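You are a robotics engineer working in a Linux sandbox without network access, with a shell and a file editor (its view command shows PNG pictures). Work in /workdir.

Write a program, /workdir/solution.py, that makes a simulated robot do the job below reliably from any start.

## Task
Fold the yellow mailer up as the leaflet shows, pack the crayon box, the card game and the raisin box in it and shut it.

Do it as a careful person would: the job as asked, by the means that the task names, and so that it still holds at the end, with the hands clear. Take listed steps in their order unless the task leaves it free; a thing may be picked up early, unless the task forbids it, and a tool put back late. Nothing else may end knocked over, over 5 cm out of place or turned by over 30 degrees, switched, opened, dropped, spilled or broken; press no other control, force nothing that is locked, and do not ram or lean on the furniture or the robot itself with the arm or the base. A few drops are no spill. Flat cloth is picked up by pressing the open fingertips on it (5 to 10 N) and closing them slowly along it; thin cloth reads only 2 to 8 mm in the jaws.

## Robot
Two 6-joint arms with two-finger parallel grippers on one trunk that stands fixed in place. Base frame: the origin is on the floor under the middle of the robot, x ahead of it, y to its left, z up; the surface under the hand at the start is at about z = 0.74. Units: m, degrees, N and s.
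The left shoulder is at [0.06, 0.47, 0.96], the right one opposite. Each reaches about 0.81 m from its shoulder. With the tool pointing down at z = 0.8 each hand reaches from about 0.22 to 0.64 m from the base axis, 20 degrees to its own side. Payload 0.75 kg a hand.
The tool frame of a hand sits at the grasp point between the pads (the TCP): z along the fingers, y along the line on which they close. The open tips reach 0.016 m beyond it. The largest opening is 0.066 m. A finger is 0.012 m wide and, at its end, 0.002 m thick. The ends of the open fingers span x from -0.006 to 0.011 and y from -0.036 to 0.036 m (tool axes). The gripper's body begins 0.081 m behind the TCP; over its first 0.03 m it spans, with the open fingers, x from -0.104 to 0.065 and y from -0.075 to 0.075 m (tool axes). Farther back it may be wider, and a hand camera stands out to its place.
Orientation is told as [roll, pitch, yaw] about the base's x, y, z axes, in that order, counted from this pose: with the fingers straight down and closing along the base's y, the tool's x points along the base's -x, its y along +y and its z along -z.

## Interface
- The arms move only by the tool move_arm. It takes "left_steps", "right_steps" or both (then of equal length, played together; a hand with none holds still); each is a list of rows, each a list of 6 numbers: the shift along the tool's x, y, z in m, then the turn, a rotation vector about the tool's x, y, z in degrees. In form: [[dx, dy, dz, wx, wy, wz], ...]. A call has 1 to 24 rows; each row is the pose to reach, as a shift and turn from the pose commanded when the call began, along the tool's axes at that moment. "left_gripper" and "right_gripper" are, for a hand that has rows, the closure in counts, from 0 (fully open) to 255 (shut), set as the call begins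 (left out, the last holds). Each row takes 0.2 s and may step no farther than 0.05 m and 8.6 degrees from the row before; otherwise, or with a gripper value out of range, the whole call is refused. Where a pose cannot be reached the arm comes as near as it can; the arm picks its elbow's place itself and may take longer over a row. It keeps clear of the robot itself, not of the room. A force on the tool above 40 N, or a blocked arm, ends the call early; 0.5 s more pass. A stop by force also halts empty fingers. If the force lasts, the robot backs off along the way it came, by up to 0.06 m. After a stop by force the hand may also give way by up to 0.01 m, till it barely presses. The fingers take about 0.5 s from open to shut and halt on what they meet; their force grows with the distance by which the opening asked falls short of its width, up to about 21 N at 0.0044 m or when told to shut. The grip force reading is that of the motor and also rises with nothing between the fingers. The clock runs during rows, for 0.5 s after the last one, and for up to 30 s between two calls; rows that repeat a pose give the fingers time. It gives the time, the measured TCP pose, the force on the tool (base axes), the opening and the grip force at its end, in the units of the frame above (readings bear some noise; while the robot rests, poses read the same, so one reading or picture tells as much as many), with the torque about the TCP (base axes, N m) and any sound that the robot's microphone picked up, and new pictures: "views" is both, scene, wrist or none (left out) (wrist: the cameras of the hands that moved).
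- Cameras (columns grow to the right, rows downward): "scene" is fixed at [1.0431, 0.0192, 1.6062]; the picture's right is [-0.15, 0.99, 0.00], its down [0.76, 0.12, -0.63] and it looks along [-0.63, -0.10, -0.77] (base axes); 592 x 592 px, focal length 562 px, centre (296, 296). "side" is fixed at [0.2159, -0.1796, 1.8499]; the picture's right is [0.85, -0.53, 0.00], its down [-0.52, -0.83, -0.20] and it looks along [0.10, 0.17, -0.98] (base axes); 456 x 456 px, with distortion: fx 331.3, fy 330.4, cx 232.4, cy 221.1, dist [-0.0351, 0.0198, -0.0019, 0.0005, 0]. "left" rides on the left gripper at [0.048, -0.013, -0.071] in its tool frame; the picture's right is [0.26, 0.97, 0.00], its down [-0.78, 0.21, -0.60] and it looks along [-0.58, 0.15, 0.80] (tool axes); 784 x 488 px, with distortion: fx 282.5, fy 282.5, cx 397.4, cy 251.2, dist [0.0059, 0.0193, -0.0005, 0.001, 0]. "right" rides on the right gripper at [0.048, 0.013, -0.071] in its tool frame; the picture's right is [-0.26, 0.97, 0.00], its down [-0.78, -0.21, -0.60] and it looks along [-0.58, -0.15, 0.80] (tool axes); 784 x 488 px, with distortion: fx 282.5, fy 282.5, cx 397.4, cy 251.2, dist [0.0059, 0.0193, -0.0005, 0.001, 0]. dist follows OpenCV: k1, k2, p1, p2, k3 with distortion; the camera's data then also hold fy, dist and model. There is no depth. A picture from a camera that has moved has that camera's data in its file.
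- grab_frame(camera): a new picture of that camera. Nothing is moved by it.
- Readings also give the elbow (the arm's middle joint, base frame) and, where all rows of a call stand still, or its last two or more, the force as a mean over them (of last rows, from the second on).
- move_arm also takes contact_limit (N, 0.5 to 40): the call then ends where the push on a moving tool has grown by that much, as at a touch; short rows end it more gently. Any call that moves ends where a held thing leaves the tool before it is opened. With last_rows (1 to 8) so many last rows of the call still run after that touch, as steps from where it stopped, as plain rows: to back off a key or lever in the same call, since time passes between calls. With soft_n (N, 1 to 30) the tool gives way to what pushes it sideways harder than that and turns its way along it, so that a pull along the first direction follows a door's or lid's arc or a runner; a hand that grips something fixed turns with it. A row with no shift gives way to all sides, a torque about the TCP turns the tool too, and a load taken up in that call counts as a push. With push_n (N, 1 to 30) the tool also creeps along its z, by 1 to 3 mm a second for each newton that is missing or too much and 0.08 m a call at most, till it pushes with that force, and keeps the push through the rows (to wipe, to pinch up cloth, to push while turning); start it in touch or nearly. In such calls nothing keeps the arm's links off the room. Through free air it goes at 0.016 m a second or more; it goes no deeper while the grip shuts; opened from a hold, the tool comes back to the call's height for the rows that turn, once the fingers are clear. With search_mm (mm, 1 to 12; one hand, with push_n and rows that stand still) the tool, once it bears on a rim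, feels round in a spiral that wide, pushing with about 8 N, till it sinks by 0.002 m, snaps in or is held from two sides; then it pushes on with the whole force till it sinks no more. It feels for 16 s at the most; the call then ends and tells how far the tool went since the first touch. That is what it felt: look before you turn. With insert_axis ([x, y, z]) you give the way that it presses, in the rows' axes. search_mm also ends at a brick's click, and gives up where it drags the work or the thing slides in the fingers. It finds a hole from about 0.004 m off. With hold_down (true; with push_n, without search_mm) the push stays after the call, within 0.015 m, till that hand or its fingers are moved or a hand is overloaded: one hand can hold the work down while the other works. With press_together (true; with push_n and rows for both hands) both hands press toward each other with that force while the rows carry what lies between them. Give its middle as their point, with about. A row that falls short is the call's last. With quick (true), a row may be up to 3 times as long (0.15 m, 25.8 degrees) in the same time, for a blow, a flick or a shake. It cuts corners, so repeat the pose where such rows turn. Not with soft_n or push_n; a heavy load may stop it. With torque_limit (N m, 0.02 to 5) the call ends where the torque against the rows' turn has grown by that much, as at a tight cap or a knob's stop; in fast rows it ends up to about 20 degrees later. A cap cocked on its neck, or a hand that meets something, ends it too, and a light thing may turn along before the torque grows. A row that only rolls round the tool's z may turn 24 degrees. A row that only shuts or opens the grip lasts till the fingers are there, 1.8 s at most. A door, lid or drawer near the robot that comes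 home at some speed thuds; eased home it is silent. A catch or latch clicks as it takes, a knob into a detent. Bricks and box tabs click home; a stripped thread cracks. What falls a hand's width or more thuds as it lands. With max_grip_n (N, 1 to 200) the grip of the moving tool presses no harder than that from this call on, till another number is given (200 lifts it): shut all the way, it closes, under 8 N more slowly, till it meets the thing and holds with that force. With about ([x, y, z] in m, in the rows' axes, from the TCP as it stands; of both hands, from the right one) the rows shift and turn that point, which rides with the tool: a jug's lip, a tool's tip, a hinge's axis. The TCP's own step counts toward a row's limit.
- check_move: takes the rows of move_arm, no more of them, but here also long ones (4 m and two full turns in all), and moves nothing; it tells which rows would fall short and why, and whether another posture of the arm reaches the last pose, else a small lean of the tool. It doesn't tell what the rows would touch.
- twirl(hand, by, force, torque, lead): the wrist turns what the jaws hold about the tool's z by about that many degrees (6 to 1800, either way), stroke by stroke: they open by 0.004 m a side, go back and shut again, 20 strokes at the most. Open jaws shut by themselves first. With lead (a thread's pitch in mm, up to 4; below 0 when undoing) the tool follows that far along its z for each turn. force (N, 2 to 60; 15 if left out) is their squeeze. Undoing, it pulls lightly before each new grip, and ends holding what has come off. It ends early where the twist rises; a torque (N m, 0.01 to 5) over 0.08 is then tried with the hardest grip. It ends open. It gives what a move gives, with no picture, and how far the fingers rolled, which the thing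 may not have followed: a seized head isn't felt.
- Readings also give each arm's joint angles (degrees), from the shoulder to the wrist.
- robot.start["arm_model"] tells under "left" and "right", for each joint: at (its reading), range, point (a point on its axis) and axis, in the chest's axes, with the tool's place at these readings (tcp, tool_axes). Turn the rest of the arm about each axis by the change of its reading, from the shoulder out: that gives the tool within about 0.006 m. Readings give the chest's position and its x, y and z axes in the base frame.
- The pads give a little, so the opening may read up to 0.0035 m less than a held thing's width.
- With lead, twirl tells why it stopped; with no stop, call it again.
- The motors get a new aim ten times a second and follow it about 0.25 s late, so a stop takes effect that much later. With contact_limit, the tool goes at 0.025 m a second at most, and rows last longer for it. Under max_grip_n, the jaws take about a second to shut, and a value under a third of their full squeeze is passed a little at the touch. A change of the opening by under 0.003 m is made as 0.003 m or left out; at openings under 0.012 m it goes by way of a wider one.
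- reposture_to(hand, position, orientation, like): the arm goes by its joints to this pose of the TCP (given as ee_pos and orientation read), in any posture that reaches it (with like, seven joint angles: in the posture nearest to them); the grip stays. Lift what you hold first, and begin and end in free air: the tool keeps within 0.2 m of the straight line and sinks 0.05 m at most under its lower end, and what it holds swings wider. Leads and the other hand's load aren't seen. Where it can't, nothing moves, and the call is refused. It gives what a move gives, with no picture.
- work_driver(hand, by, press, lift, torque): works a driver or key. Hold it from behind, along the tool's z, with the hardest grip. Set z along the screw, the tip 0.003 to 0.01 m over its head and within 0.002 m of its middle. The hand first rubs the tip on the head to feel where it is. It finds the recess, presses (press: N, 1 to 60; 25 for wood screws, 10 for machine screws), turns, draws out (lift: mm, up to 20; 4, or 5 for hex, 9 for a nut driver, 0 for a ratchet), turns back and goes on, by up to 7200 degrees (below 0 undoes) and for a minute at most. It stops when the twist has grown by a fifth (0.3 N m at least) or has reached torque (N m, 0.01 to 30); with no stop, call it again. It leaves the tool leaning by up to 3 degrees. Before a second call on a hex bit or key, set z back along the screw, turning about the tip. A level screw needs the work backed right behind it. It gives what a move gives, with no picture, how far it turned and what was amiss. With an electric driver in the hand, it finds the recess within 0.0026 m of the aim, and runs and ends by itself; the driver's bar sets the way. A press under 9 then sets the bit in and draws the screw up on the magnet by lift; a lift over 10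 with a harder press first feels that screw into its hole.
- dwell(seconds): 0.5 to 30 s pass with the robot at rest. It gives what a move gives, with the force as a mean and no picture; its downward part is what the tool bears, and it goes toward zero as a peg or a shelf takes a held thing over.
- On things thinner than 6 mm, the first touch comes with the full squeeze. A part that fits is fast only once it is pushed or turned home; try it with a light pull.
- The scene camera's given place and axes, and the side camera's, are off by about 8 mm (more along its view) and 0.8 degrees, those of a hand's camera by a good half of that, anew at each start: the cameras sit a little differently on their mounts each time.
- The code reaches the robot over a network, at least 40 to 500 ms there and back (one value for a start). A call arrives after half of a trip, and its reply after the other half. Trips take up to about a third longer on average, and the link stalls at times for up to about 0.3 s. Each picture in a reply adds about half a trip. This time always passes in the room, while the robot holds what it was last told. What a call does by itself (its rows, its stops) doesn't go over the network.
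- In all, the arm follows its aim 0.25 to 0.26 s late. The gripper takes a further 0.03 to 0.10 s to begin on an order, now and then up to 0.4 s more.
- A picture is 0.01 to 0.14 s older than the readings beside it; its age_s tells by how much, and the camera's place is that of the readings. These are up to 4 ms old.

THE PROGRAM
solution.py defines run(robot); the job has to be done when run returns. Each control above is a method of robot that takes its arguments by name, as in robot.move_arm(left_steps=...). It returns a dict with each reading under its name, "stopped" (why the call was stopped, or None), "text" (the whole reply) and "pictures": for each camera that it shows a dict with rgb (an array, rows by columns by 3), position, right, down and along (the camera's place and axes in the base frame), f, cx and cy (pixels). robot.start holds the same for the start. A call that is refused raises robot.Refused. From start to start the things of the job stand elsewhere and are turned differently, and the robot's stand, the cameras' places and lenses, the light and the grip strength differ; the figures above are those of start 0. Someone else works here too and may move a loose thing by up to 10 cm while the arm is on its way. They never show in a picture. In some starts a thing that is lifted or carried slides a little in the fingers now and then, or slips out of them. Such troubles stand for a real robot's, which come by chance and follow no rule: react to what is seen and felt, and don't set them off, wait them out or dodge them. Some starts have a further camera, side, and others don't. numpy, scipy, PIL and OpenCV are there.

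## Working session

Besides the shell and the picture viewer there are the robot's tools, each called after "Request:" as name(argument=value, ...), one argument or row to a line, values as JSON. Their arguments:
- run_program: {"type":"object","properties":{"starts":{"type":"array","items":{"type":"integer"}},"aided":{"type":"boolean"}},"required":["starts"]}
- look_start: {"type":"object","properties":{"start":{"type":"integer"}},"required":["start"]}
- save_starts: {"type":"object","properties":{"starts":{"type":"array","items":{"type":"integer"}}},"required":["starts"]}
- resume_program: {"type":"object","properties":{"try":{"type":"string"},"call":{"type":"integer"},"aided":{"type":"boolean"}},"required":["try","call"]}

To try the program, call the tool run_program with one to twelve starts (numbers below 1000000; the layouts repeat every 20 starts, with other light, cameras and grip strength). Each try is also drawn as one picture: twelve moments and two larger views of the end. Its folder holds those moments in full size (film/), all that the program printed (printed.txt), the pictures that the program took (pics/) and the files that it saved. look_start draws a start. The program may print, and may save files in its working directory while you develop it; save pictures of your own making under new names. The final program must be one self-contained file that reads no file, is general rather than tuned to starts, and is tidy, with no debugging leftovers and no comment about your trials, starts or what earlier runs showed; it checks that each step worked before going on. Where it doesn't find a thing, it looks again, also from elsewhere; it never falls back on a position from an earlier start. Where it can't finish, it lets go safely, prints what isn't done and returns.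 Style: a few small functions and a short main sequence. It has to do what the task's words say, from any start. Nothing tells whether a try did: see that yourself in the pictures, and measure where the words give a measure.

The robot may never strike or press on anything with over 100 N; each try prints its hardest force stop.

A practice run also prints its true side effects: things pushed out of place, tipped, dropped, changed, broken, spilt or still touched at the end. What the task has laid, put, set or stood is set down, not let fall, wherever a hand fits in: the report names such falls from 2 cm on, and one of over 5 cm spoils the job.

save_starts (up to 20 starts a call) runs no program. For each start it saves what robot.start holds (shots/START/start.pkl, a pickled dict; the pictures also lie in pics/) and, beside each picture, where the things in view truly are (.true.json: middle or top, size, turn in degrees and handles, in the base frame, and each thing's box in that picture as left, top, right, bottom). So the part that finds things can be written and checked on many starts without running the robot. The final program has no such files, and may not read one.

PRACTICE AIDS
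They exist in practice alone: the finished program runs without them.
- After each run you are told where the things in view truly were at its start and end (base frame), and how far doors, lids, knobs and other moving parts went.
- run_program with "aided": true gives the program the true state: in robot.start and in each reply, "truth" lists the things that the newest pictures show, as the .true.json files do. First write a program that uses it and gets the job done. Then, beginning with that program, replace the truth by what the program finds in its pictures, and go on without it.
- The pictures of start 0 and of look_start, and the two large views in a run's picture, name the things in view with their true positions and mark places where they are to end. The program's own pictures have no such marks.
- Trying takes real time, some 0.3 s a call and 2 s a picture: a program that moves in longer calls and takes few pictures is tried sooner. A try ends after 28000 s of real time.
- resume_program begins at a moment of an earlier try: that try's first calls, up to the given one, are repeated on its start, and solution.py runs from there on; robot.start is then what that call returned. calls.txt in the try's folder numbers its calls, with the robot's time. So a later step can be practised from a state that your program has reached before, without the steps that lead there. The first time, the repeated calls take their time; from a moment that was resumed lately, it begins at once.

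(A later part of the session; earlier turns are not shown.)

View /workdir/v/a.png

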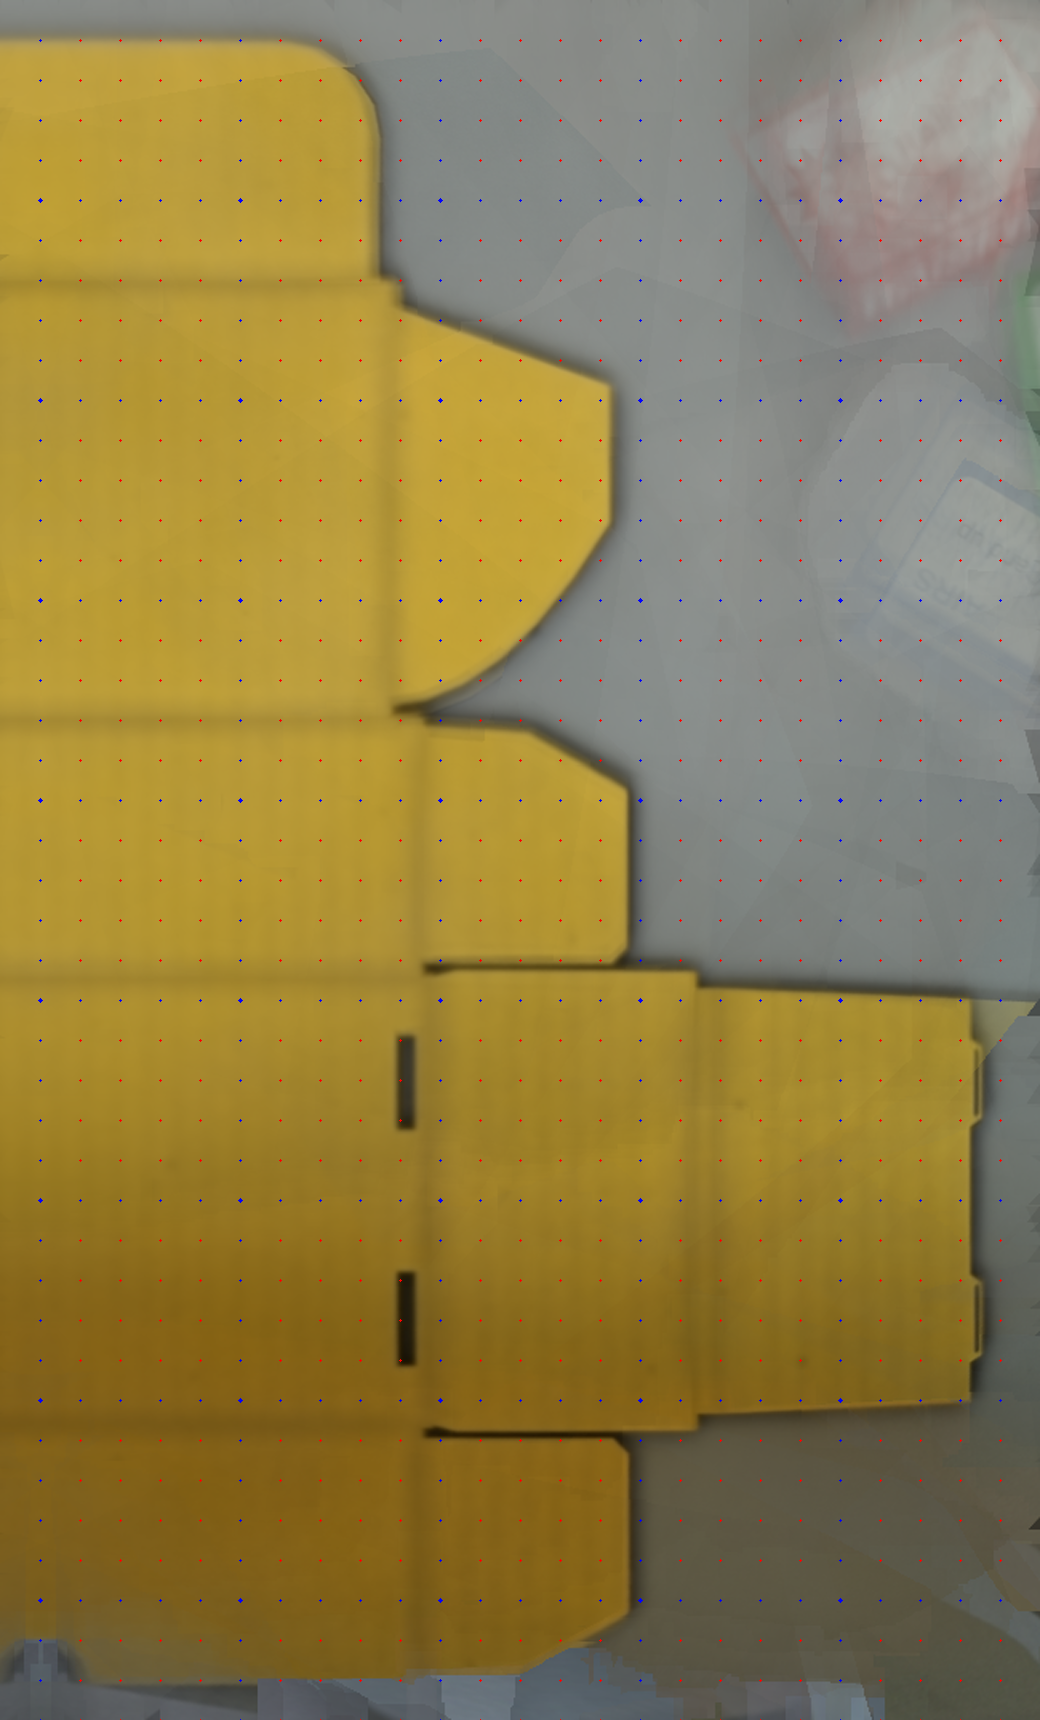

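```bash
cd /workdir; ls; ls dev runs; cat dev/kin.py dev/bot.py dev/ex.py dev/vis0.py dev/mk
```

```text
dev
pics
runs
shots
solution.py
start0
v
dev:
avg.npy
bot.py
e1.py
e2.py
ex.py
fits.pkl
kin.py
mk
mont
t.py
vis0.py

runs:
002_start0
003_start4
004_start5
005_start12
005_start8
006_start5
007_start5
008_start5
009_start12
010_start2
010_start3
import numpy as np, cv2, pickle, os
from scipy.spatial.transform import Rotation as Rot
np.set_printoptions(precision=4,suppress=True,linewidth=170)
HANDS=('left','right')
SIDE={'left':1.0,'right':-1.0}
DOWN=np.diag([-1.0,1.0,-1.0])
def rot(axis,deg):
    a=np.radians(deg); c,s=np.cos(a),np.sin(a)
    if axis=='x': return np.array([[1,0,0],[0,c,-s],[0,s,c]])
    if axis=='y': return np.array([[c,0,s],[0,1,0],[-s,0,c]])
    return np.array([[c,-s,0],[s,c,0],[0,0,1]])
def pose(p,R=None):
    T=np.eye(4); T[:3,3]=p
    if R is not None: T[:3,:3]=R
    return T
def inv(T): return pose(-T[:3,:3].T@T[:3,3],T[:3,:3].T)
def apply(T,P): return np.asarray(P,float)@T[:3,:3].T+T[:3,3]
def rotvec(R): return Rot.from_matrix(R).as_rotvec(degrees=True)
def from_rpy(o): return Rot.from_euler('xyz',o,degrees=True).as_matrix()@DOWN
def to_rpy(R): return Rot.from_matrix(R@DOWN).as_euler('xyz',degrees=True)
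def read_pose(r,h): return pose(r[h+'_ee_pos'],from_rpy(r[h+'_orientation']))
def read_q(r,h):
    q=r[h+'_joint angles']; s=SIDE[h]
    return np.array([-s*q[0],q[1],q[3],-s*q[4],q[5],-s*q[6]])
WRIST_TO_TCP=0.1997
TOOL=np.array([[0,0,1.],[0,1,0],[-1,0,0]])
def fk(h,q,chain=False):
    S=np.array([0.06,0.47*SIDE[h],0.96])
    R1=rot('z',q[0]); R2=R1@rot('y',q[1]); E=S+R2@[0.06,0,0.3]
    R3=R2@rot('y',q[2]-90); W=E+R3@[0.3,0,0]
    R4=R3@rot('x',q[3]); R5=R4@rot('y',q[4]); R6=R5@rot('x',q[5])
    T=pose(W+R6[:,0]*WRIST_TO_TCP,R6@TOOL)
    if chain: return T,[S,S,E,W,W,W],[R1[:,2],R1[:,1],R1[:,1],R3[:,0],R4[:,1],R5[:,0]]
    return T
def jac(h,q):
    T,P,A=fk(h,q,True)
    return np.array([np.r_[np.cross(a,T[:3,3]-p),a] for p,a in zip(P,A)]).T
LIM=np.array([[-175,175],[-104,70],[2,178],[-175,175],[-105,126],[-175,175]])
def ik(h,T):
    S=np.array([0.06,0.47*SIDE[h],0.96]); d=T[:3,3]-T[:3,2]*WRIST_TO_TCP-S
    r=np.hypot(d[0],d[1]); L=np.linalg.norm(d); a=np.hypot(.06,.3); b=0.3
    if L>a+b-1e-4: return None
    up=np.arctan2(r,d[2])-np.arccos((a*a+L*L-b*b)/(2*a*L))
    bend=np.pi-np.arccos((a*a+b*b-L*L)/(2*a*b)); off=np.arctan2(.06,.3)
    q=np.degrees([np.arctan2(d[1],d[0]),up-off,bend+off])
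    M=(rot('z',q[0])@rot('y',q[1]+q[2]-90)).T@T[:3,:3]@TOOL.T
    return np.r_[q,np.degrees([np.arctan2(M[1,0],-M[2,0]),np.arccos(np.clip(M[0,0],-1,1)),np.arctan2(M[0,1],M[0,2])])]
def reachable(h,T,m=3):
    q=ik(h,T)
    return q is not None and np.all(q>LIM[:,0]+m) and np.all(q<LIM[:,1]-m) and q[2]>22
def lerp(A,B,t):
    w=rotvec(A[:3,:3].T@B[:3,:3])
    return pose(A[:3,3]+t*(B[:3,3]-A[:3,3]),A[:3,:3]@Rot.from_rotvec(w*t,degrees=True).as_matrix())
def aim(head,lean,roll=0.0):
    """tool leaning by lean from straight down so that the tip leads towards azimuth head; roll 0 has the fingers side by side, hand camera underneath"""
    return rot('z',head)@rot('y',-lean)@DOWN@rot('z',roll)
def ik_near(h,T,q0):
    q=ik(h,T)
    if q is None: return None
    alt=q+[0,0,0,180,-2*q[4],180]; best=None
    for c in (q,alt):
        c=c.copy(); c[[3,5]]=q0[[3,5]]+(c[[3,5]]-q0[[3,5]]+180)%360-180
        if best is None or np.abs(c-q0).sum()<np.abs(best-q0).sum(): best=c
    return best
def path_ok(h,poses,q0,m=2):
    for T in poses:
        q=ik_near(h,T,q0)
        if q is None or np.any(q<LIM[:,0]+m) or np.any(q>LIM[:,1]-m) or np.abs(q-q0).max()>40: return False
        q0=q
    return True
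PLAY=np.array([0.12,0.83,0.45,0.33,0.28,0.35])
SAG=np.array([0,0.24,-0.22,1.3,0.6,9.0])
def sag(h,q):
    T,P,A=fk(h,q,True); S,E,W=P[0],P[2],P[3]; G=W+T[:3,2]*0.08
    loads=[((S+E)/2,7.8,2),((E+W)/2,5.9,4),(G,8.8,6),(G-T[:3,0]*0.06,1.5,6)]
    return SAG*np.array([sum(np.cross(p-P[j],[0,0,-w])@A[j] for p,w,n in loads if j<n) for j in range(6)])
def tip_at(p,R,off=(0,0,0.016)): return pose(np.asarray(p)-R@np.asarray(off),R)
def counts(w): return int(np.clip(round(255*(1-w/0.066)),0,255))
STIFF=np.array([50,265,227,10,37,10.])
class Bot:
    def __init__(s,robot,resume=None):
        s.robot=robot; s.r=robot.start; s.log=[]; s.n=0
        s.cmd={h:pose(np.array(s.r[h+'_ee_pos'])+[0,0,0.003],DOWN) for h in HANDS}
        s.want={h:s.at(h) for h in HANDS}
        s.bias={h:np.array([0,-0.75,0.5,-0.2*SIDE[h],0.55,0.2*SIDE[h]]) for h in HANDS}
        s.dirn={h:np.zeros(6) for h in HANDS}
        s.grip={h:0 for h in HANDS}; s.mem={}
        if resume:
            L=pickle.load(open('/workdir/runs/%s/log.pkl'%resume[0],'rb'))
            e=[x for x in L if x['n']==resume[1]][-1]
            for k in s.KEEP: setattr(s,k,e[k])
            s.r={**e['r'],**s.r}
    KEEP=('n','cmd','want','bias','dirn','grip','mem')
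    def call(s,name,**kw):
        r=getattr(s.robot,name)(**kw); s.n+=1
        if 'left_ee_pos' in r: s.r=r
        return r
    def note(s,r,tag=''):
        import copy
        s.log.append(dict(copy.deepcopy({k:getattr(s,k) for k in s.KEEP}),tag=tag,r={k:v for k,v in r.items() if k!='text'}))
    def save(s):
        pickle.dump(s.log,open('log.pkl','wb'))
    def at(s,h): return read_pose(s.r,h)
    def q(s,h):
        q=read_q(s.r,h); p=ik_near(h,s.at(h),q)
        return q if p is None or np.abs(p-q).max()>1.5 else p
    def move(s,left=None,right=None,grip=None,step=0.03,turn=5.5,hold=0,tag='',free=False,push=None,**kw):
        ways={h:(w if isinstance(w,list) else [w]) for h,w in (('left',left),('right',right)) if w is not None}
        still=[h for h in (grip or {}) if h not in ways]
        for h in still: ways[h]=[s.want[h]]
        N=max(len(w) for w in ways.values())
        path={h:[] for h in ways}; prev={h:s.want[h] for h in ways}
        for i in range(N):
            nxt={h:w[min(i,len(w)-1)] for h,w in ways.items()}
            n=max(1,int(np.ceil(max(max(np.linalg.norm(nxt[h][:3,3]-prev[h][:3,3])/step,np.linalg.norm(rotvec(prev[h][:3,:3].T@nxt[h][:3,:3]))/turn) for h in ways))))
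            for h in ways: path[h]+=[lerp(prev[h],nxt[h],(k+1)/n) for k in range(n)]
            prev=nxt
        rows={}; dirs={}; q0={}
        for h in ways:
            path[h]+=[prev[h]]*hold
            if h in still: rows[h]=[s.cmd[h]]*len(path[h]); dirs[h]=[s.dirn[h]]*len(path[h]); continue
            q=q0[h]=s.q(h); d=s.dirn[h]; rows[h]=[]; dirs[h]=[]
            if not path_ok(h,path[h],q): raise RuntimeError('no path %s %s %s from %s'%(h,path[h][-1][:3,3],ik(h,path[h][-1]),q))
            if not free: q=ik_near(h,s.want[h],q)
            for T in path[h]:
                qn=ik_near(h,T,q); d=np.clip(d+(qn-q)/0.08,-1,1); q=qn
                e=np.zeros(6)
                if push and h in push:
                    F,off=push[h]; F=F(T) if callable(F) else np.asarray(F,float)
                    tau=jac(h,q).T@np.r_[F,np.cross(T[:3,:3]@off,F)]; e=np.degrees(tau/STIFF)
                rows[h].append(fk(h,q-s.bias[h]-sag(h,q)+PLAY*d+e)); dirs[h].append(d)
        todo=[]; last={h:s.cmd[h] for h in ways}
        for k in range(len(path[h])):
            n=max(1,int(np.ceil(max(max(np.linalg.norm(rows[h][k][:3,3]-last[h][:3,3])/.049,np.linalg.norm(rotvec(last[h][:3,:3].T@rows[h][k][:3,:3]))/8.5) for h in ways))))
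            todo+=[({h:lerp(last[h],rows[h][k],(j+1)/n) for h in ways},k) for j in range(n)]
            last=todo[-1][0]
        views=kw.pop('views',None)
        for i in range(0,len(todo),24):
            a=dict(kw); part=todo[i:i+24]
            for h in ways:
                D=[inv(s.cmd[h])@T[h] for T,k in part]
                a[h+'_steps']=[[float(x) for x in np.r_[d[:3,3],rotvec(d[:3,:3])]] for d in D]
                if i==0 and grip and h in grip: a[h+'_gripper']=s.grip[h]=counts(grip[h])
            if views and i+24>=len(todo): a['views']=views
            r=s.call('move_arm',**a); T,k=part[-1]
            for h in ways: s.cmd[h]=T[h]; s.want[h]=path[h][k]; s.dirn[h]=dirs[h][k]
            if 'short' in r['text'] or 'commanded' in r['text'] or r['stopped']: print('TEXT',s.n,r['stopped'],[l for l in r['text'].split('\n') if 'short' in l])
            if r['stopped']:
                for h in ways: s.cmd[h]=s.want[h]=s.at(h)
            elif free and i+24>=len(todo):
                for h in q0:
                    q=s.q(h); e=q-ik_near(h,s.want[h],q)
                    s.bias[h]=s.bias[h]+0.6*np.clip(e,-1,1)*(np.abs(s.dirn[h])>.99)
            s.note(r,tag)
            if r['stopped']: break
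        return r
    def grab(s,cam,tag=''):
        r=s.call('grab_frame',camera=cam); s.note({**s.r,**r},tag); return r
    def show(s,h,tag=''):
        T=s.at(h); e=(T[:3,3]-s.want[h][:3,3])*1e3
        print(s.n,tag,h[0],'at',(T[:3,3]*1e3).round(1),'err',e.round(1),rotvec(T[:3,:3]@s.want[h][:3,:3].T).round(1),'F',s.r[h+'_contact_force'],'w',s.r[h+'_width'])
def truth(r):
    return {x['name'].replace('yellow mailer ',''):x for x in (r.get('truth') or [])}
def angles(r):
    T=truth(r); m=T.get('yellow mailer',{})
    ab=lambda n:''.join(w[0] for w in n.split()).upper() if n not in('lid',) else 'LID'
    return ' '.join('%s=%.0f'%(ab(n),t['now']) for n,t in sorted(T.items()) if 'now' in t and abs(t['now'])>0.5)+' | %s %s t%s'%(m.get('centre'),m.get('yaw'),m.get('tilt'))
def mailer_frame(r):
    m=truth(r)['yellow mailer']
    return pose([m['centre'][0],m['centre'][1],0.74],rot('z',m['yaw']))
class X:
    """experiment helper: fingertip poses in the mailer frame (mm, degrees)"""
    def __init__(s,b,M): s.b=b; s.set(M)
    def set(s,M): s.M=M; s.yaw=np.degrees(np.arctan2(M[1,0],M[0,0]))
    def tp(s,p,head,lean,roll=0,w=0,which=0):
        """which=-1: the finger that trails the heading; +1: the leading one"""
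        R=aim(s.yaw+head,lean,roll); sg=np.sign(aim(0,0,roll)[0,1])
        return tip_at(apply(s.M,np.array(p)*1e-3),R,(0,which*sg*w/2,0.016))
    def where(s,h,w=None,sg=0):
        w=s.b.r[h+'_width'] if w is None else w
        return (apply(inv(s.M)@s.b.at(h),[0,sg*w/2,0.016])*1e3).round(1)
    def rep(s,t,cams=('side',)):
        for c in cams: r=s.b.grab(c)
        print(s.b.n,t,angles(r),' '.join('%s err %s'%(h[0],(s.M[:3,:3].T@(s.b.at(h)-s.b.want[h])[:3,3]*1e3).round(0)) for h in HANDS))
        return r
    def dirn(s,d): return s.M[:3,:3]@np.array(d,float)
def arc(hinge,r,a,axis):
    """point at radius r and fold angle a of a flap whose flat direction is axis (2-vector)"""
    return np.array([hinge[0]+r*np.cos(np.radians(a))*axis[0],hinge[1]+r*np.cos(np.radians(a))*axis[1],1.5+r*np.sin(np.radians(a))])
def project(cam,Q):
    """camera-frame points to pixels"""
    z=np.maximum(Q[...,2],1e-4); x=Q[...,0]/z; y=Q[...,1]/z
    if 'dist' in cam:
        k1,k2,p1,p2,k3=cam['dist']; r2=np.minimum(x*x+y*y,4.0)
        g=1+k1*r2+k2*r2*r2+k3*r2**3
        x,y=x*g+2*p1*x*y+p2*(r2+2*x*x), y*g+p1*(r2+2*y*y)+2*p2*x*y
    return np.stack([cam['f']*x+cam['cx'],cam.get('fy',cam['f'])*y+cam['cy']],-1)
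def cam_pose(cam):
    U,_,V=np.linalg.svd(np.array([cam['right'],cam['down'],cam['along']]).T)
    return pose(cam['position'],U@V)
#!/bin/bash
cd /workdir/dev && cat kin.py bot.py "$@" > ../solution.py
```

```bash
cd /workdir; cat dev/t.py; cat solution.py | tail -80; ls start0/pics; ls shots/0/pics; nproc; free -g
```

```text
exec(open('kin.py').read()); exec(open('bot.py').read()); exec(open('vis0.py').read())
from scipy.ndimage import map_coordinates
half=[(12,-121),(122,-120.5),(147,-103),(147,-62),(143,-58.5),None,(147,-57.5),(166,-57.5),(170,-52),(233,-52),(233,52),(170,52),(166,57.5),(147,57.5),None,(143,58.5),(147,62),(147,103),(122,120.5),(105,120.5),None,(115,135),(130,150),(141,168),(141,204),(90,223),None,(85,235),(85,272),(80,285),(68,290),(0,290)]
if os.path.exists('half.pkl'): half=pickle.load(open('half.pkl','rb'))
pts=[];nrm=[]
def add(a,b,sgn=1):
    a,b=np.array(a,float),np.array(b,float); L=np.linalg.norm(b-a)
    if L<7: return
    t=(b-a)/L; n=np.array([t[1],-t[0]])*sgn
    for s in np.arange(2.5,L-2,3):
        for m in (1,-1): pts.append((a+t*s)*[m,1]); nrm.append(n*[m,1])
for a,b in zip(half,half[1:]):
    if a and b: add(a,b)
pts=np.c_[np.array(pts)*1e-3,np.full(len(pts),0.003)]; nrm=np.c_[nrm,np.zeros(len(nrm))]
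def yel(rgb):
    f=rgb.astype('f4'); return np.minimum(f[...,0],f[...,1])-f[...,2], f.sum(-1)
def delta(x): return pose(x[:3],Rot.from_rotvec(x[3:]).as_matrix())
def fit(cam,M):
    Y,S=yel(cam['rgb']); Y=cv2.GaussianBlur(Y,(0,0),0.8); C0=cam_pose(cam); x=np.zeros(6); H,W=Y.shape
    for L in (30,20,12,8,5,4,4):
        f=lambda x,P:project(cam,apply(inv(C0@delta(x))@M,P))
        p=f(x,pts); t=f(x,pts+np.cross([0,0,1],nrm)*1e-3)-p; n=np.c_[t[:,1],-t[:,0]]; n/=np.linalg.norm(n,axis=1)[:,None]+1e-9
        n*=np.sign(((f(x,pts+nrm*1e-3)-p)*n).sum(1))[:,None]
        ok=(apply(inv(C0@delta(x))@M,pts)[:,2]>.03)&(p[:,0]>3)&(p[:,0]<W-3)&(p[:,1]>3)&(p[:,1]<H-3)
        s=np.arange(-L-4,L+4.1,.5); G=p[:,None]+s[None,:,None]*n[:,None]
        y=map_coordinates(Y,[G[...,1]-.5,G[...,0]-.5],order=1,mode='nearest'); b=map_coordinates(S,[G[...,1]-.5,G[...,0]-.5],order=1,mode='nearest')
        g=(y[:,6:-10]-y[:,10:-6]); yi,yo,bi,bo=y[:,:-16],y[:,16:],b[:,:-16],b[:,16:]
        g=g*((yi/(bi+30)>.18)&(yo/(bo+30)<.13)&(bo>.5*bi))
        k=np.argmax(g*np.exp(-.5*(s[8:-8]/L)**2),1); i=np.arange(len(k)); ok&=(g[i,k]>10)&(k>0)&(k<g.shape[1]-1)
        d=s[8:-8][k]; tgt=p+d[:,None]*n
        if ok.sum()<40: return None
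        for it in range(3):
            r=((f(x,pts[ok])-tgt[ok])*n[ok]).sum(1)
            J=np.array([(((f(x+e*1e-5,pts[ok])-tgt[ok])*n[ok]).sum(1)-r)/1e-5 for e in np.eye(6)]).T
            w=1/(1+(r/(L/4))**2); Pm=np.diag(1/np.array([.01]*3+[.05]*3)**2)*L
            A=J.T@(J*w[:,None])+Pm; x=x-np.linalg.solve(A,J.T@(w*r)+Pm@x)
    return C0@delta(x),ok.sum(),np.median(np.abs(r)),np.sqrt(np.diag(np.linalg.inv(A)))
if __name__=='__main__':
  out=[]; stack=[]
  U,V=np.meshgrid(np.arange(-.01,.25,.0004),np.arange(.30,-.13,-.0004))
  for run,M in (('010_start2',pose([.303,.027,.74],rot('z',-86.8))),('010_start3',pose([.310,-.009,.74],rot('z',-99.7)))):
    for e in pickle.load(open(f'../runs/{run}/log.pkl','rb')):
        for c,cam in e['r']['pictures'].items():
            if c not in HANDS: continue
            z=fit(cam,M)
            if z is None: continue
            out.append((run,e['n'],c,z,cam_pose(cam),e['r'][c+'_joint angles'],read_pose(e['r'],c),e['dirn'][c]))
            if z[1]>120 and z[2]<1.0:
              for m in (1,-1):
                Q=apply(inv(z[0])@M,np.stack([m*U,V,0*U+.003],-1)); px=project(cam,Q).astype('f4')-.5
                im=cv2.remap(cam['rgb'],px[...,0],px[...,1],cv2.INTER_LINEAR).astype('f4')
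                D=np.linalg.norm(Q,axis=-1); w=(im.sum(-1)>230)*(Q[...,2]>0)*(z[0][2,3]-.74)**2/D**6
                w=cv2.erode(cv2.morphologyEx(w.astype('f4'),cv2.MORPH_CLOSE,np.ones((21,21))),np.ones((7,7)))
                if not stack: stack=[0,0]
                stack[0]=stack[0]+im*w[...,None]; stack[1]=stack[1]+w
  pickle.dump(out,open('fits.pkl','wb'))
  print(len(out),np.median([o[3][2] for o in out]))
  im=(stack[0]/(stack[1][...,None]+1e-9)).astype('u1'); np.save('avg.npy',im)
  im=cv2.resize(im,None,fx=1.6,fy=1.6,interpolation=cv2.INTER_CUBIC)
  for u in range(0,250,10):
    for v in range(-130,300,10):
        cv2.circle(im,(int((u+10)*4),int((300-v)*4)),2 if u%50==0 and v%50==0 else 1,(0,0,255) if u%50==0 or v%50==0 else (255,0,0),-1)
  cv2.imwrite('../v/a.png',im[...,::-1])
            nxt={h:w[min(i,len(w)-1)] for h,w in ways.items()}
            n=max(1,int(np.ceil(max(max(np.linalg.norm(nxt[h][:3,3]-prev[h][:3,3])/step,np.linalg.norm(rotvec(prev[h][:3,:3].T@nxt[h][:3,:3]))/turn) for h in ways))))
            for h in ways: path[h]+=[lerp(prev[h],nxt[h],(k+1)/n) for k in range(n)]
            prev=nxt
        rows={}; dirs={}; q0={}
        for h in ways:
            path[h]+=[prev[h]]*hold
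            if h in still: rows[h]=[s.cmd[h]]*len(path[h]); dirs[h]=[s.dirn[h]]*len(path[h]); continue
            q=q0[h]=s.q(h); d=s.dirn[h]; rows[h]=[]; dirs[h]=[]
            if not path_ok(h,path[h],q): raise RuntimeError('no path %s %s %s from %s'%(h,path[h][-1][:3,3],ik(h,path[h][-1]),q))
            if not free: q=ik_near(h,s.want[h],q)
            for T in path[h]:
                qn=ik_near(h,T,q); d=np.clip(d+(qn-q)/0.08,-1,1); q=qn
                e=np.zeros(6)
                if push and h in push:
                    F,off=push[h]; F=F(T) if callable(F) else np.asarray(F,float)
                    tau=jac(h,q).T@np.r_[F,np.cross(T[:3,:3]@off,F)]; e=np.degrees(tau/STIFF)
                rows[h].append(fk(h,q-s.bias[h]-sag(h,q)+PLAY*d+e)); dirs[h].append(d)
        todo=[]; last={h:s.cmd[h] for h in ways}
        for k in range(len(path[h])):
            n=max(1,int(np.ceil(max(max(np.linalg.norm(rows[h][k][:3,3]-last[h][:3,3])/.049,np.linalg.norm(rotvec(last[h][:3,:3].T@rows[h][k][:3,:3]))/8.5) for h in ways))))
            todo+=[({h:lerp(last[h],rows[h][k],(j+1)/n) for h in ways},k) for j in range(n)]
            last=todo[-1][0]
        views=kw.pop('views',None)
        for i in range(0,len(todo),24):
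            a=dict(kw); part=todo[i:i+24]
            for h in ways:
                D=[inv(s.cmd[h])@T[h] for T,k in part]
                a[h+'_steps']=[[float(x) for x in np.r_[d[:3,3],rotvec(d[:3,:3])]] for d in D]
                if i==0 and grip and h in grip: a[h+'_gripper']=s.grip[h]=counts(grip[h])
            if views and i+24>=len(todo): a['views']=views
            r=s.call('move_arm',**a); T,k=part[-1]
            for h in ways: s.cmd[h]=T[h]; s.want[h]=path[h][k]; s.dirn[h]=dirs[h][k]
            if 'short' in r['text'] or 'commanded' in r['text'] or r['stopped']: print('TEXT',s.n,r['stopped'],[l for l in r['text'].split('\n') if 'short' in l])
            if r['stopped']:
                for h in ways: s.cmd[h]=s.want[h]=s.at(h)
            elif free and i+24>=len(todo):
                for h in q0:
                    q=s.q(h); e=q-ik_near(h,s.want[h],q)
                    s.bias[h]=s.bias[h]+0.6*np.clip(e,-1,1)*(np.abs(s.dirn[h])>.99)
            s.note(r,tag)
            if r['stopped']: break
        return r
    def grab(s,cam,tag=''):
        r=s.call('grab_frame',camera=cam); s.note({**s.r,**r},tag); return r
    def show(s,h,tag=''):
        T=s.at(h); e=(T[:3,3]-s.want[h][:3,3])*1e3
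        print(s.n,tag,h[0],'at',(T[:3,3]*1e3).round(1),'err',e.round(1),rotvec(T[:3,:3]@s.want[h][:3,:3].T).round(1),'F',s.r[h+'_contact_force'],'w',s.r[h+'_width'])
def truth(r):
    return {x['name'].replace('yellow mailer ',''):x for x in (r.get('truth') or [])}
def angles(r):
    T=truth(r); m=T.get('yellow mailer',{})
    ab=lambda n:''.join(w[0] for w in n.split()).upper() if n not in('lid',) else 'LID'
    return ' '.join('%s=%.0f'%(ab(n),t['now']) for n,t in sorted(T.items()) if 'now' in t and abs(t['now'])>0.5)+' | %s %s t%s'%(m.get('centre'),m.get('yaw'),m.get('tilt'))
def mailer_frame(r):
    m=truth(r)['yellow mailer']
    return pose([m['centre'][0],m['centre'][1],0.74],rot('z',m['yaw']))
def run(robot):
    b=Bot(robot); rng=np.random.default_rng(2); M=mailer_frame(robot.start); c=M[:3,3]
    try:
        b.move(left=pose([0.33,0.25,1.0],DOWN),right=pose([0.33,-0.25,1.0],DOWN),free=True)
        for i in range(36):
            tg={}
            for h in HANDS:
                s=SIDE[h]
                for k in range(100000):
                    p=[rng.uniform(.28,.52),s*rng.uniform(.11,.25),rng.uniform(.80,.93)]
                    T=pose(p,aim(-s*rng.uniform(0,130),rng.uniform(-10,55),rng.uniform(-150,150)))
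                    q=ik(h,T)
                    if q is None or q[4]<18 or q[2]<25: continue
                    look=T[:3,:3]@[-.25,0,.97]; hit=T[:3,3]+look*(0.74-T[2,3])/look[2]
                    if look[2]>-.5 or np.linalg.norm(hit-c-[.04,0,0])>.13: continue
                    W=[lerp(b.want[h],T,t) for t in np.linspace(0,1,25)]
                    body=np.array([[-.1,0,-.12],[0,.075,-.09],[0,-.075,-.09],[.065,0,-.07],[0,0,-.2]])
                    if path_ok(h,W,read_q(b.r,h),8) and all(ik(h,w)[4]>15 for w in W) and all((s*apply(w,body)[:,1]>.02).all() and (apply(w,body)[:,0]>.21).all() and (apply(w,body)[:,0]<.6).all() and (apply(w,body)[:,2]>.79).all() for w in W): break
                tg[h]=T
            b.move(**tg,tag='a',free=True,hold=1,views='wrist',grip={h:[.066,.066,.03,0][i%4] for h in HANDS})
        b.move(left=pose([0.33,0.35,1.0],DOWN),right=pose([0.33,-0.35,1.0],DOWN),free=True)
        b.grab('scene'); b.grab('side')
    finally: b.save()
000_left.json
000_left.png
000_right.json
000_right.png
000_scene.json
000_scene.png
000_side.json
000_side.png
000_left.json
000_left.png
000_left.true.json
000_right.json
000_right.png
000_right.true.json
000_scene.json
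000_scene.png
000_scene.true.json
000_side.json
000_side.png
000_side.true.json
2
               total        used        free      shared  buff/cache   available
Mem:               3           0           3           0           0           3
Swap:              0           0           0
```

View /workdir/start0/pics/000_scene.png

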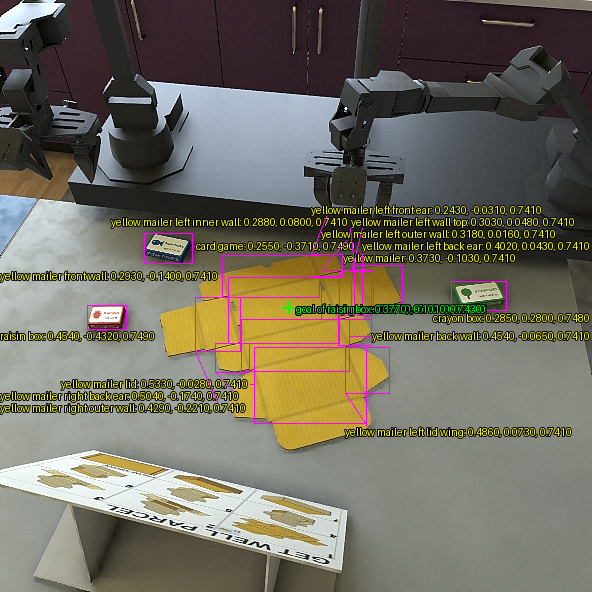

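```bash
cd /workdir; cat shots/0/pics/000_side.true.json | python3 -c "
import json,sys
for x in json.load(sys.stdin): print(x)
" | cut -c1-420; ls v pics
```

```text
time_s
things
pics:

v:
a.png
o.png
ortho.py
scene0.png
scene1.png
scene2.png
scene3.png
```

```bash
cd /workdir; cat shots/0/pics/000_side.true.json | python3 -c "
import json,sys
for x in json.load(sys.stdin)['things']: print(x)
" | cut -c1-480
```

```text
{'name': 'yellow mailer', 'centre': [0.373, -0.103, 0.741], 'size': [0.196, 0.113, 0.003], 'yaw': -65.0, 'tilt': 0, 'foot_top_z': [0.74, 0.743], 'box': [226, 215, 292, 271]}
{'name': 'crayon box', 'centre': [0.285, 0.28, 0.748], 'size': [0.092, 0.05, 0.017], 'yaw': 108.0, 'tilt': 0, 'foot_top_z': [0.74, 0.757], 'box': [164, 159, 190, 177]}
{'name': 'yellow mailer inside', 'top': [0.377, -0.101, 0.743], 'size': [0.152, 0.086], 'yaw': -65.0}
{'name': 'card game', 'centre': [0.255, -0.371, 0.749], 'size': [0.085, 0.054, 0.018], 'yaw': 83.0, 'tilt': 0, 'foot_top_z': [0.74, 0.758], 'box': [260, 314, 288, 347]}
{'name': 'raisin box', 'centre': [0.454, -0.432, 0.749], 'size': [0.062, 0.044, 0.018], 'yaw': 100.0, 'tilt': 0, 'foot_top_z': [0.74, 0.758], 'box': [323, 301, 347, 325]}
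{'name': 'yellow mailer left outer wall', 'centre': [0.318, 0.016, 0.741], 'moves': 'turns', 'axis': [0.91, 0.42, 0.0], 'pivot': [0.332, -0.014, 0.741], 'now': -0.0, 'shut_open': [90.0, 0.0], 'box': [209, 202, 239, 240]}
{'name': 'yellow mailer left back ear', 'centre': [0.402, 0.043, 0.741], 'handles': [[0.39, 0.059, 0.741]], 'moves': 'turns', 'axis': [0.91, 0.42, 0.0], 'pivot': [0.414, 0.021, 0.741], 'now': 0.0, 'shut_open': [90.0, 0.0], 'box': [232, 196, 253, 207]}
{'name': 'yellow mailer left wall top', 'centre': [0.303, 0.048, 0.741], 'moves': 'turns', 'axis': [0.91, 0.42, 0.0], 'pivot': [0.304, 0.045, 0.741], 'now': 0.0, 'shut_open': [90.0, 0.0], 'box': [209, 209, 223, 229]}
{'name': 'yellow mailer left inner wall', 'centre': [0.288, 0.08, 0.741], 'handles': [[0.277, 0.102, 0.741]], 'moves': 'turns', 'axis': [0.91, 0.42, 0.0], 'pivot': [0.301, 0.051, 0.741], 'now': 0.0, 'shut_open': [90.0, 0.0], 'box': [193, 194, 221, 228]}
{'name': 'yellow mailer left front ear', 'centre': [0.243, -0.031, 0.741], 'handles': [[0.238, -0.012, 0.741]], 'moves': 'turns', 'axis': [0.91, 0.42, 0.0], 'pivot': [0.252, -0.055, 0.741], 'now': -0.0, 'shut_open': [90.0, 0.0], 'box': [206, 234, 226, 256]}
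{'name': 'yellow mailer back wall', 'centre': [0.454, -0.065, 0.741], 'moves': 'turns', 'axis': [0.42, -0.91, 0.0], 'pivot': [0.425, -0.079, 0.741], 'now': -0.0, 'shut_open': [90.0, 0.0], 'box': [251, 200, 301, 242]}
{'name': 'yellow mailer left lid wing', 'centre': [0.486, 0.073, 0.741], 'handles': [[0.486, 0.099, 0.741]], 'moves': 'turns', 'axis': [0.91, 0.42, 0.0], 'pivot': [0.495, 0.05, 0.741], 'now': 0.0, 'shut_open': [90.0, 0.0], 'box': [254, 179, 268, 196]}
{'name': 'yellow mailer front wall', 'centre': [0.293, -0.14, 0.741], 'moves': 'turns', 'axis': [-0.42, 0.91, 0.0], 'pivot': [0.322, -0.127, 0.741], 'now': 0.0, 'shut_open': [90.0, 0.0], 'box': [215, 241, 274, 287]}
{'name': 'yellow mailer lid', 'centre': [0.533, -0.028, 0.741], 'moves': 'turns', 'axis': [0.42, -0.91, 0.0], 'pivot': [0.483, -0.051, 0.741], 'now': -0.0, 'shut_open': [90.0, 0.0], 'box': [257, 176, 315, 225]}
{'name': 'yellow mailer right back ear', 'centre': [0.504, -0.174, 0.741], 'handles': [[0.508, -0.193, 0.741]], 'moves': 'turns', 'axis': [-0.91, -0.42, 0.0], 'pivot': [0.495, -0.151, 0.741], 'now': 0.0, 'shut_open': [90.0, 0.0], 'box': [292, 227, 312, 249]}
{'name': 'yellow mailer right outer wall', 'centre': [0.429, -0.221, 0.741], 'moves': 'turns', 'axis': [-0.91, -0.42, 0.0], 'pivot': [0.415, -0.192, 0.741], 'now': -0.0, 'shut_open': [90.0, 0.0], 'box': [275, 243, 309, 282]}
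```

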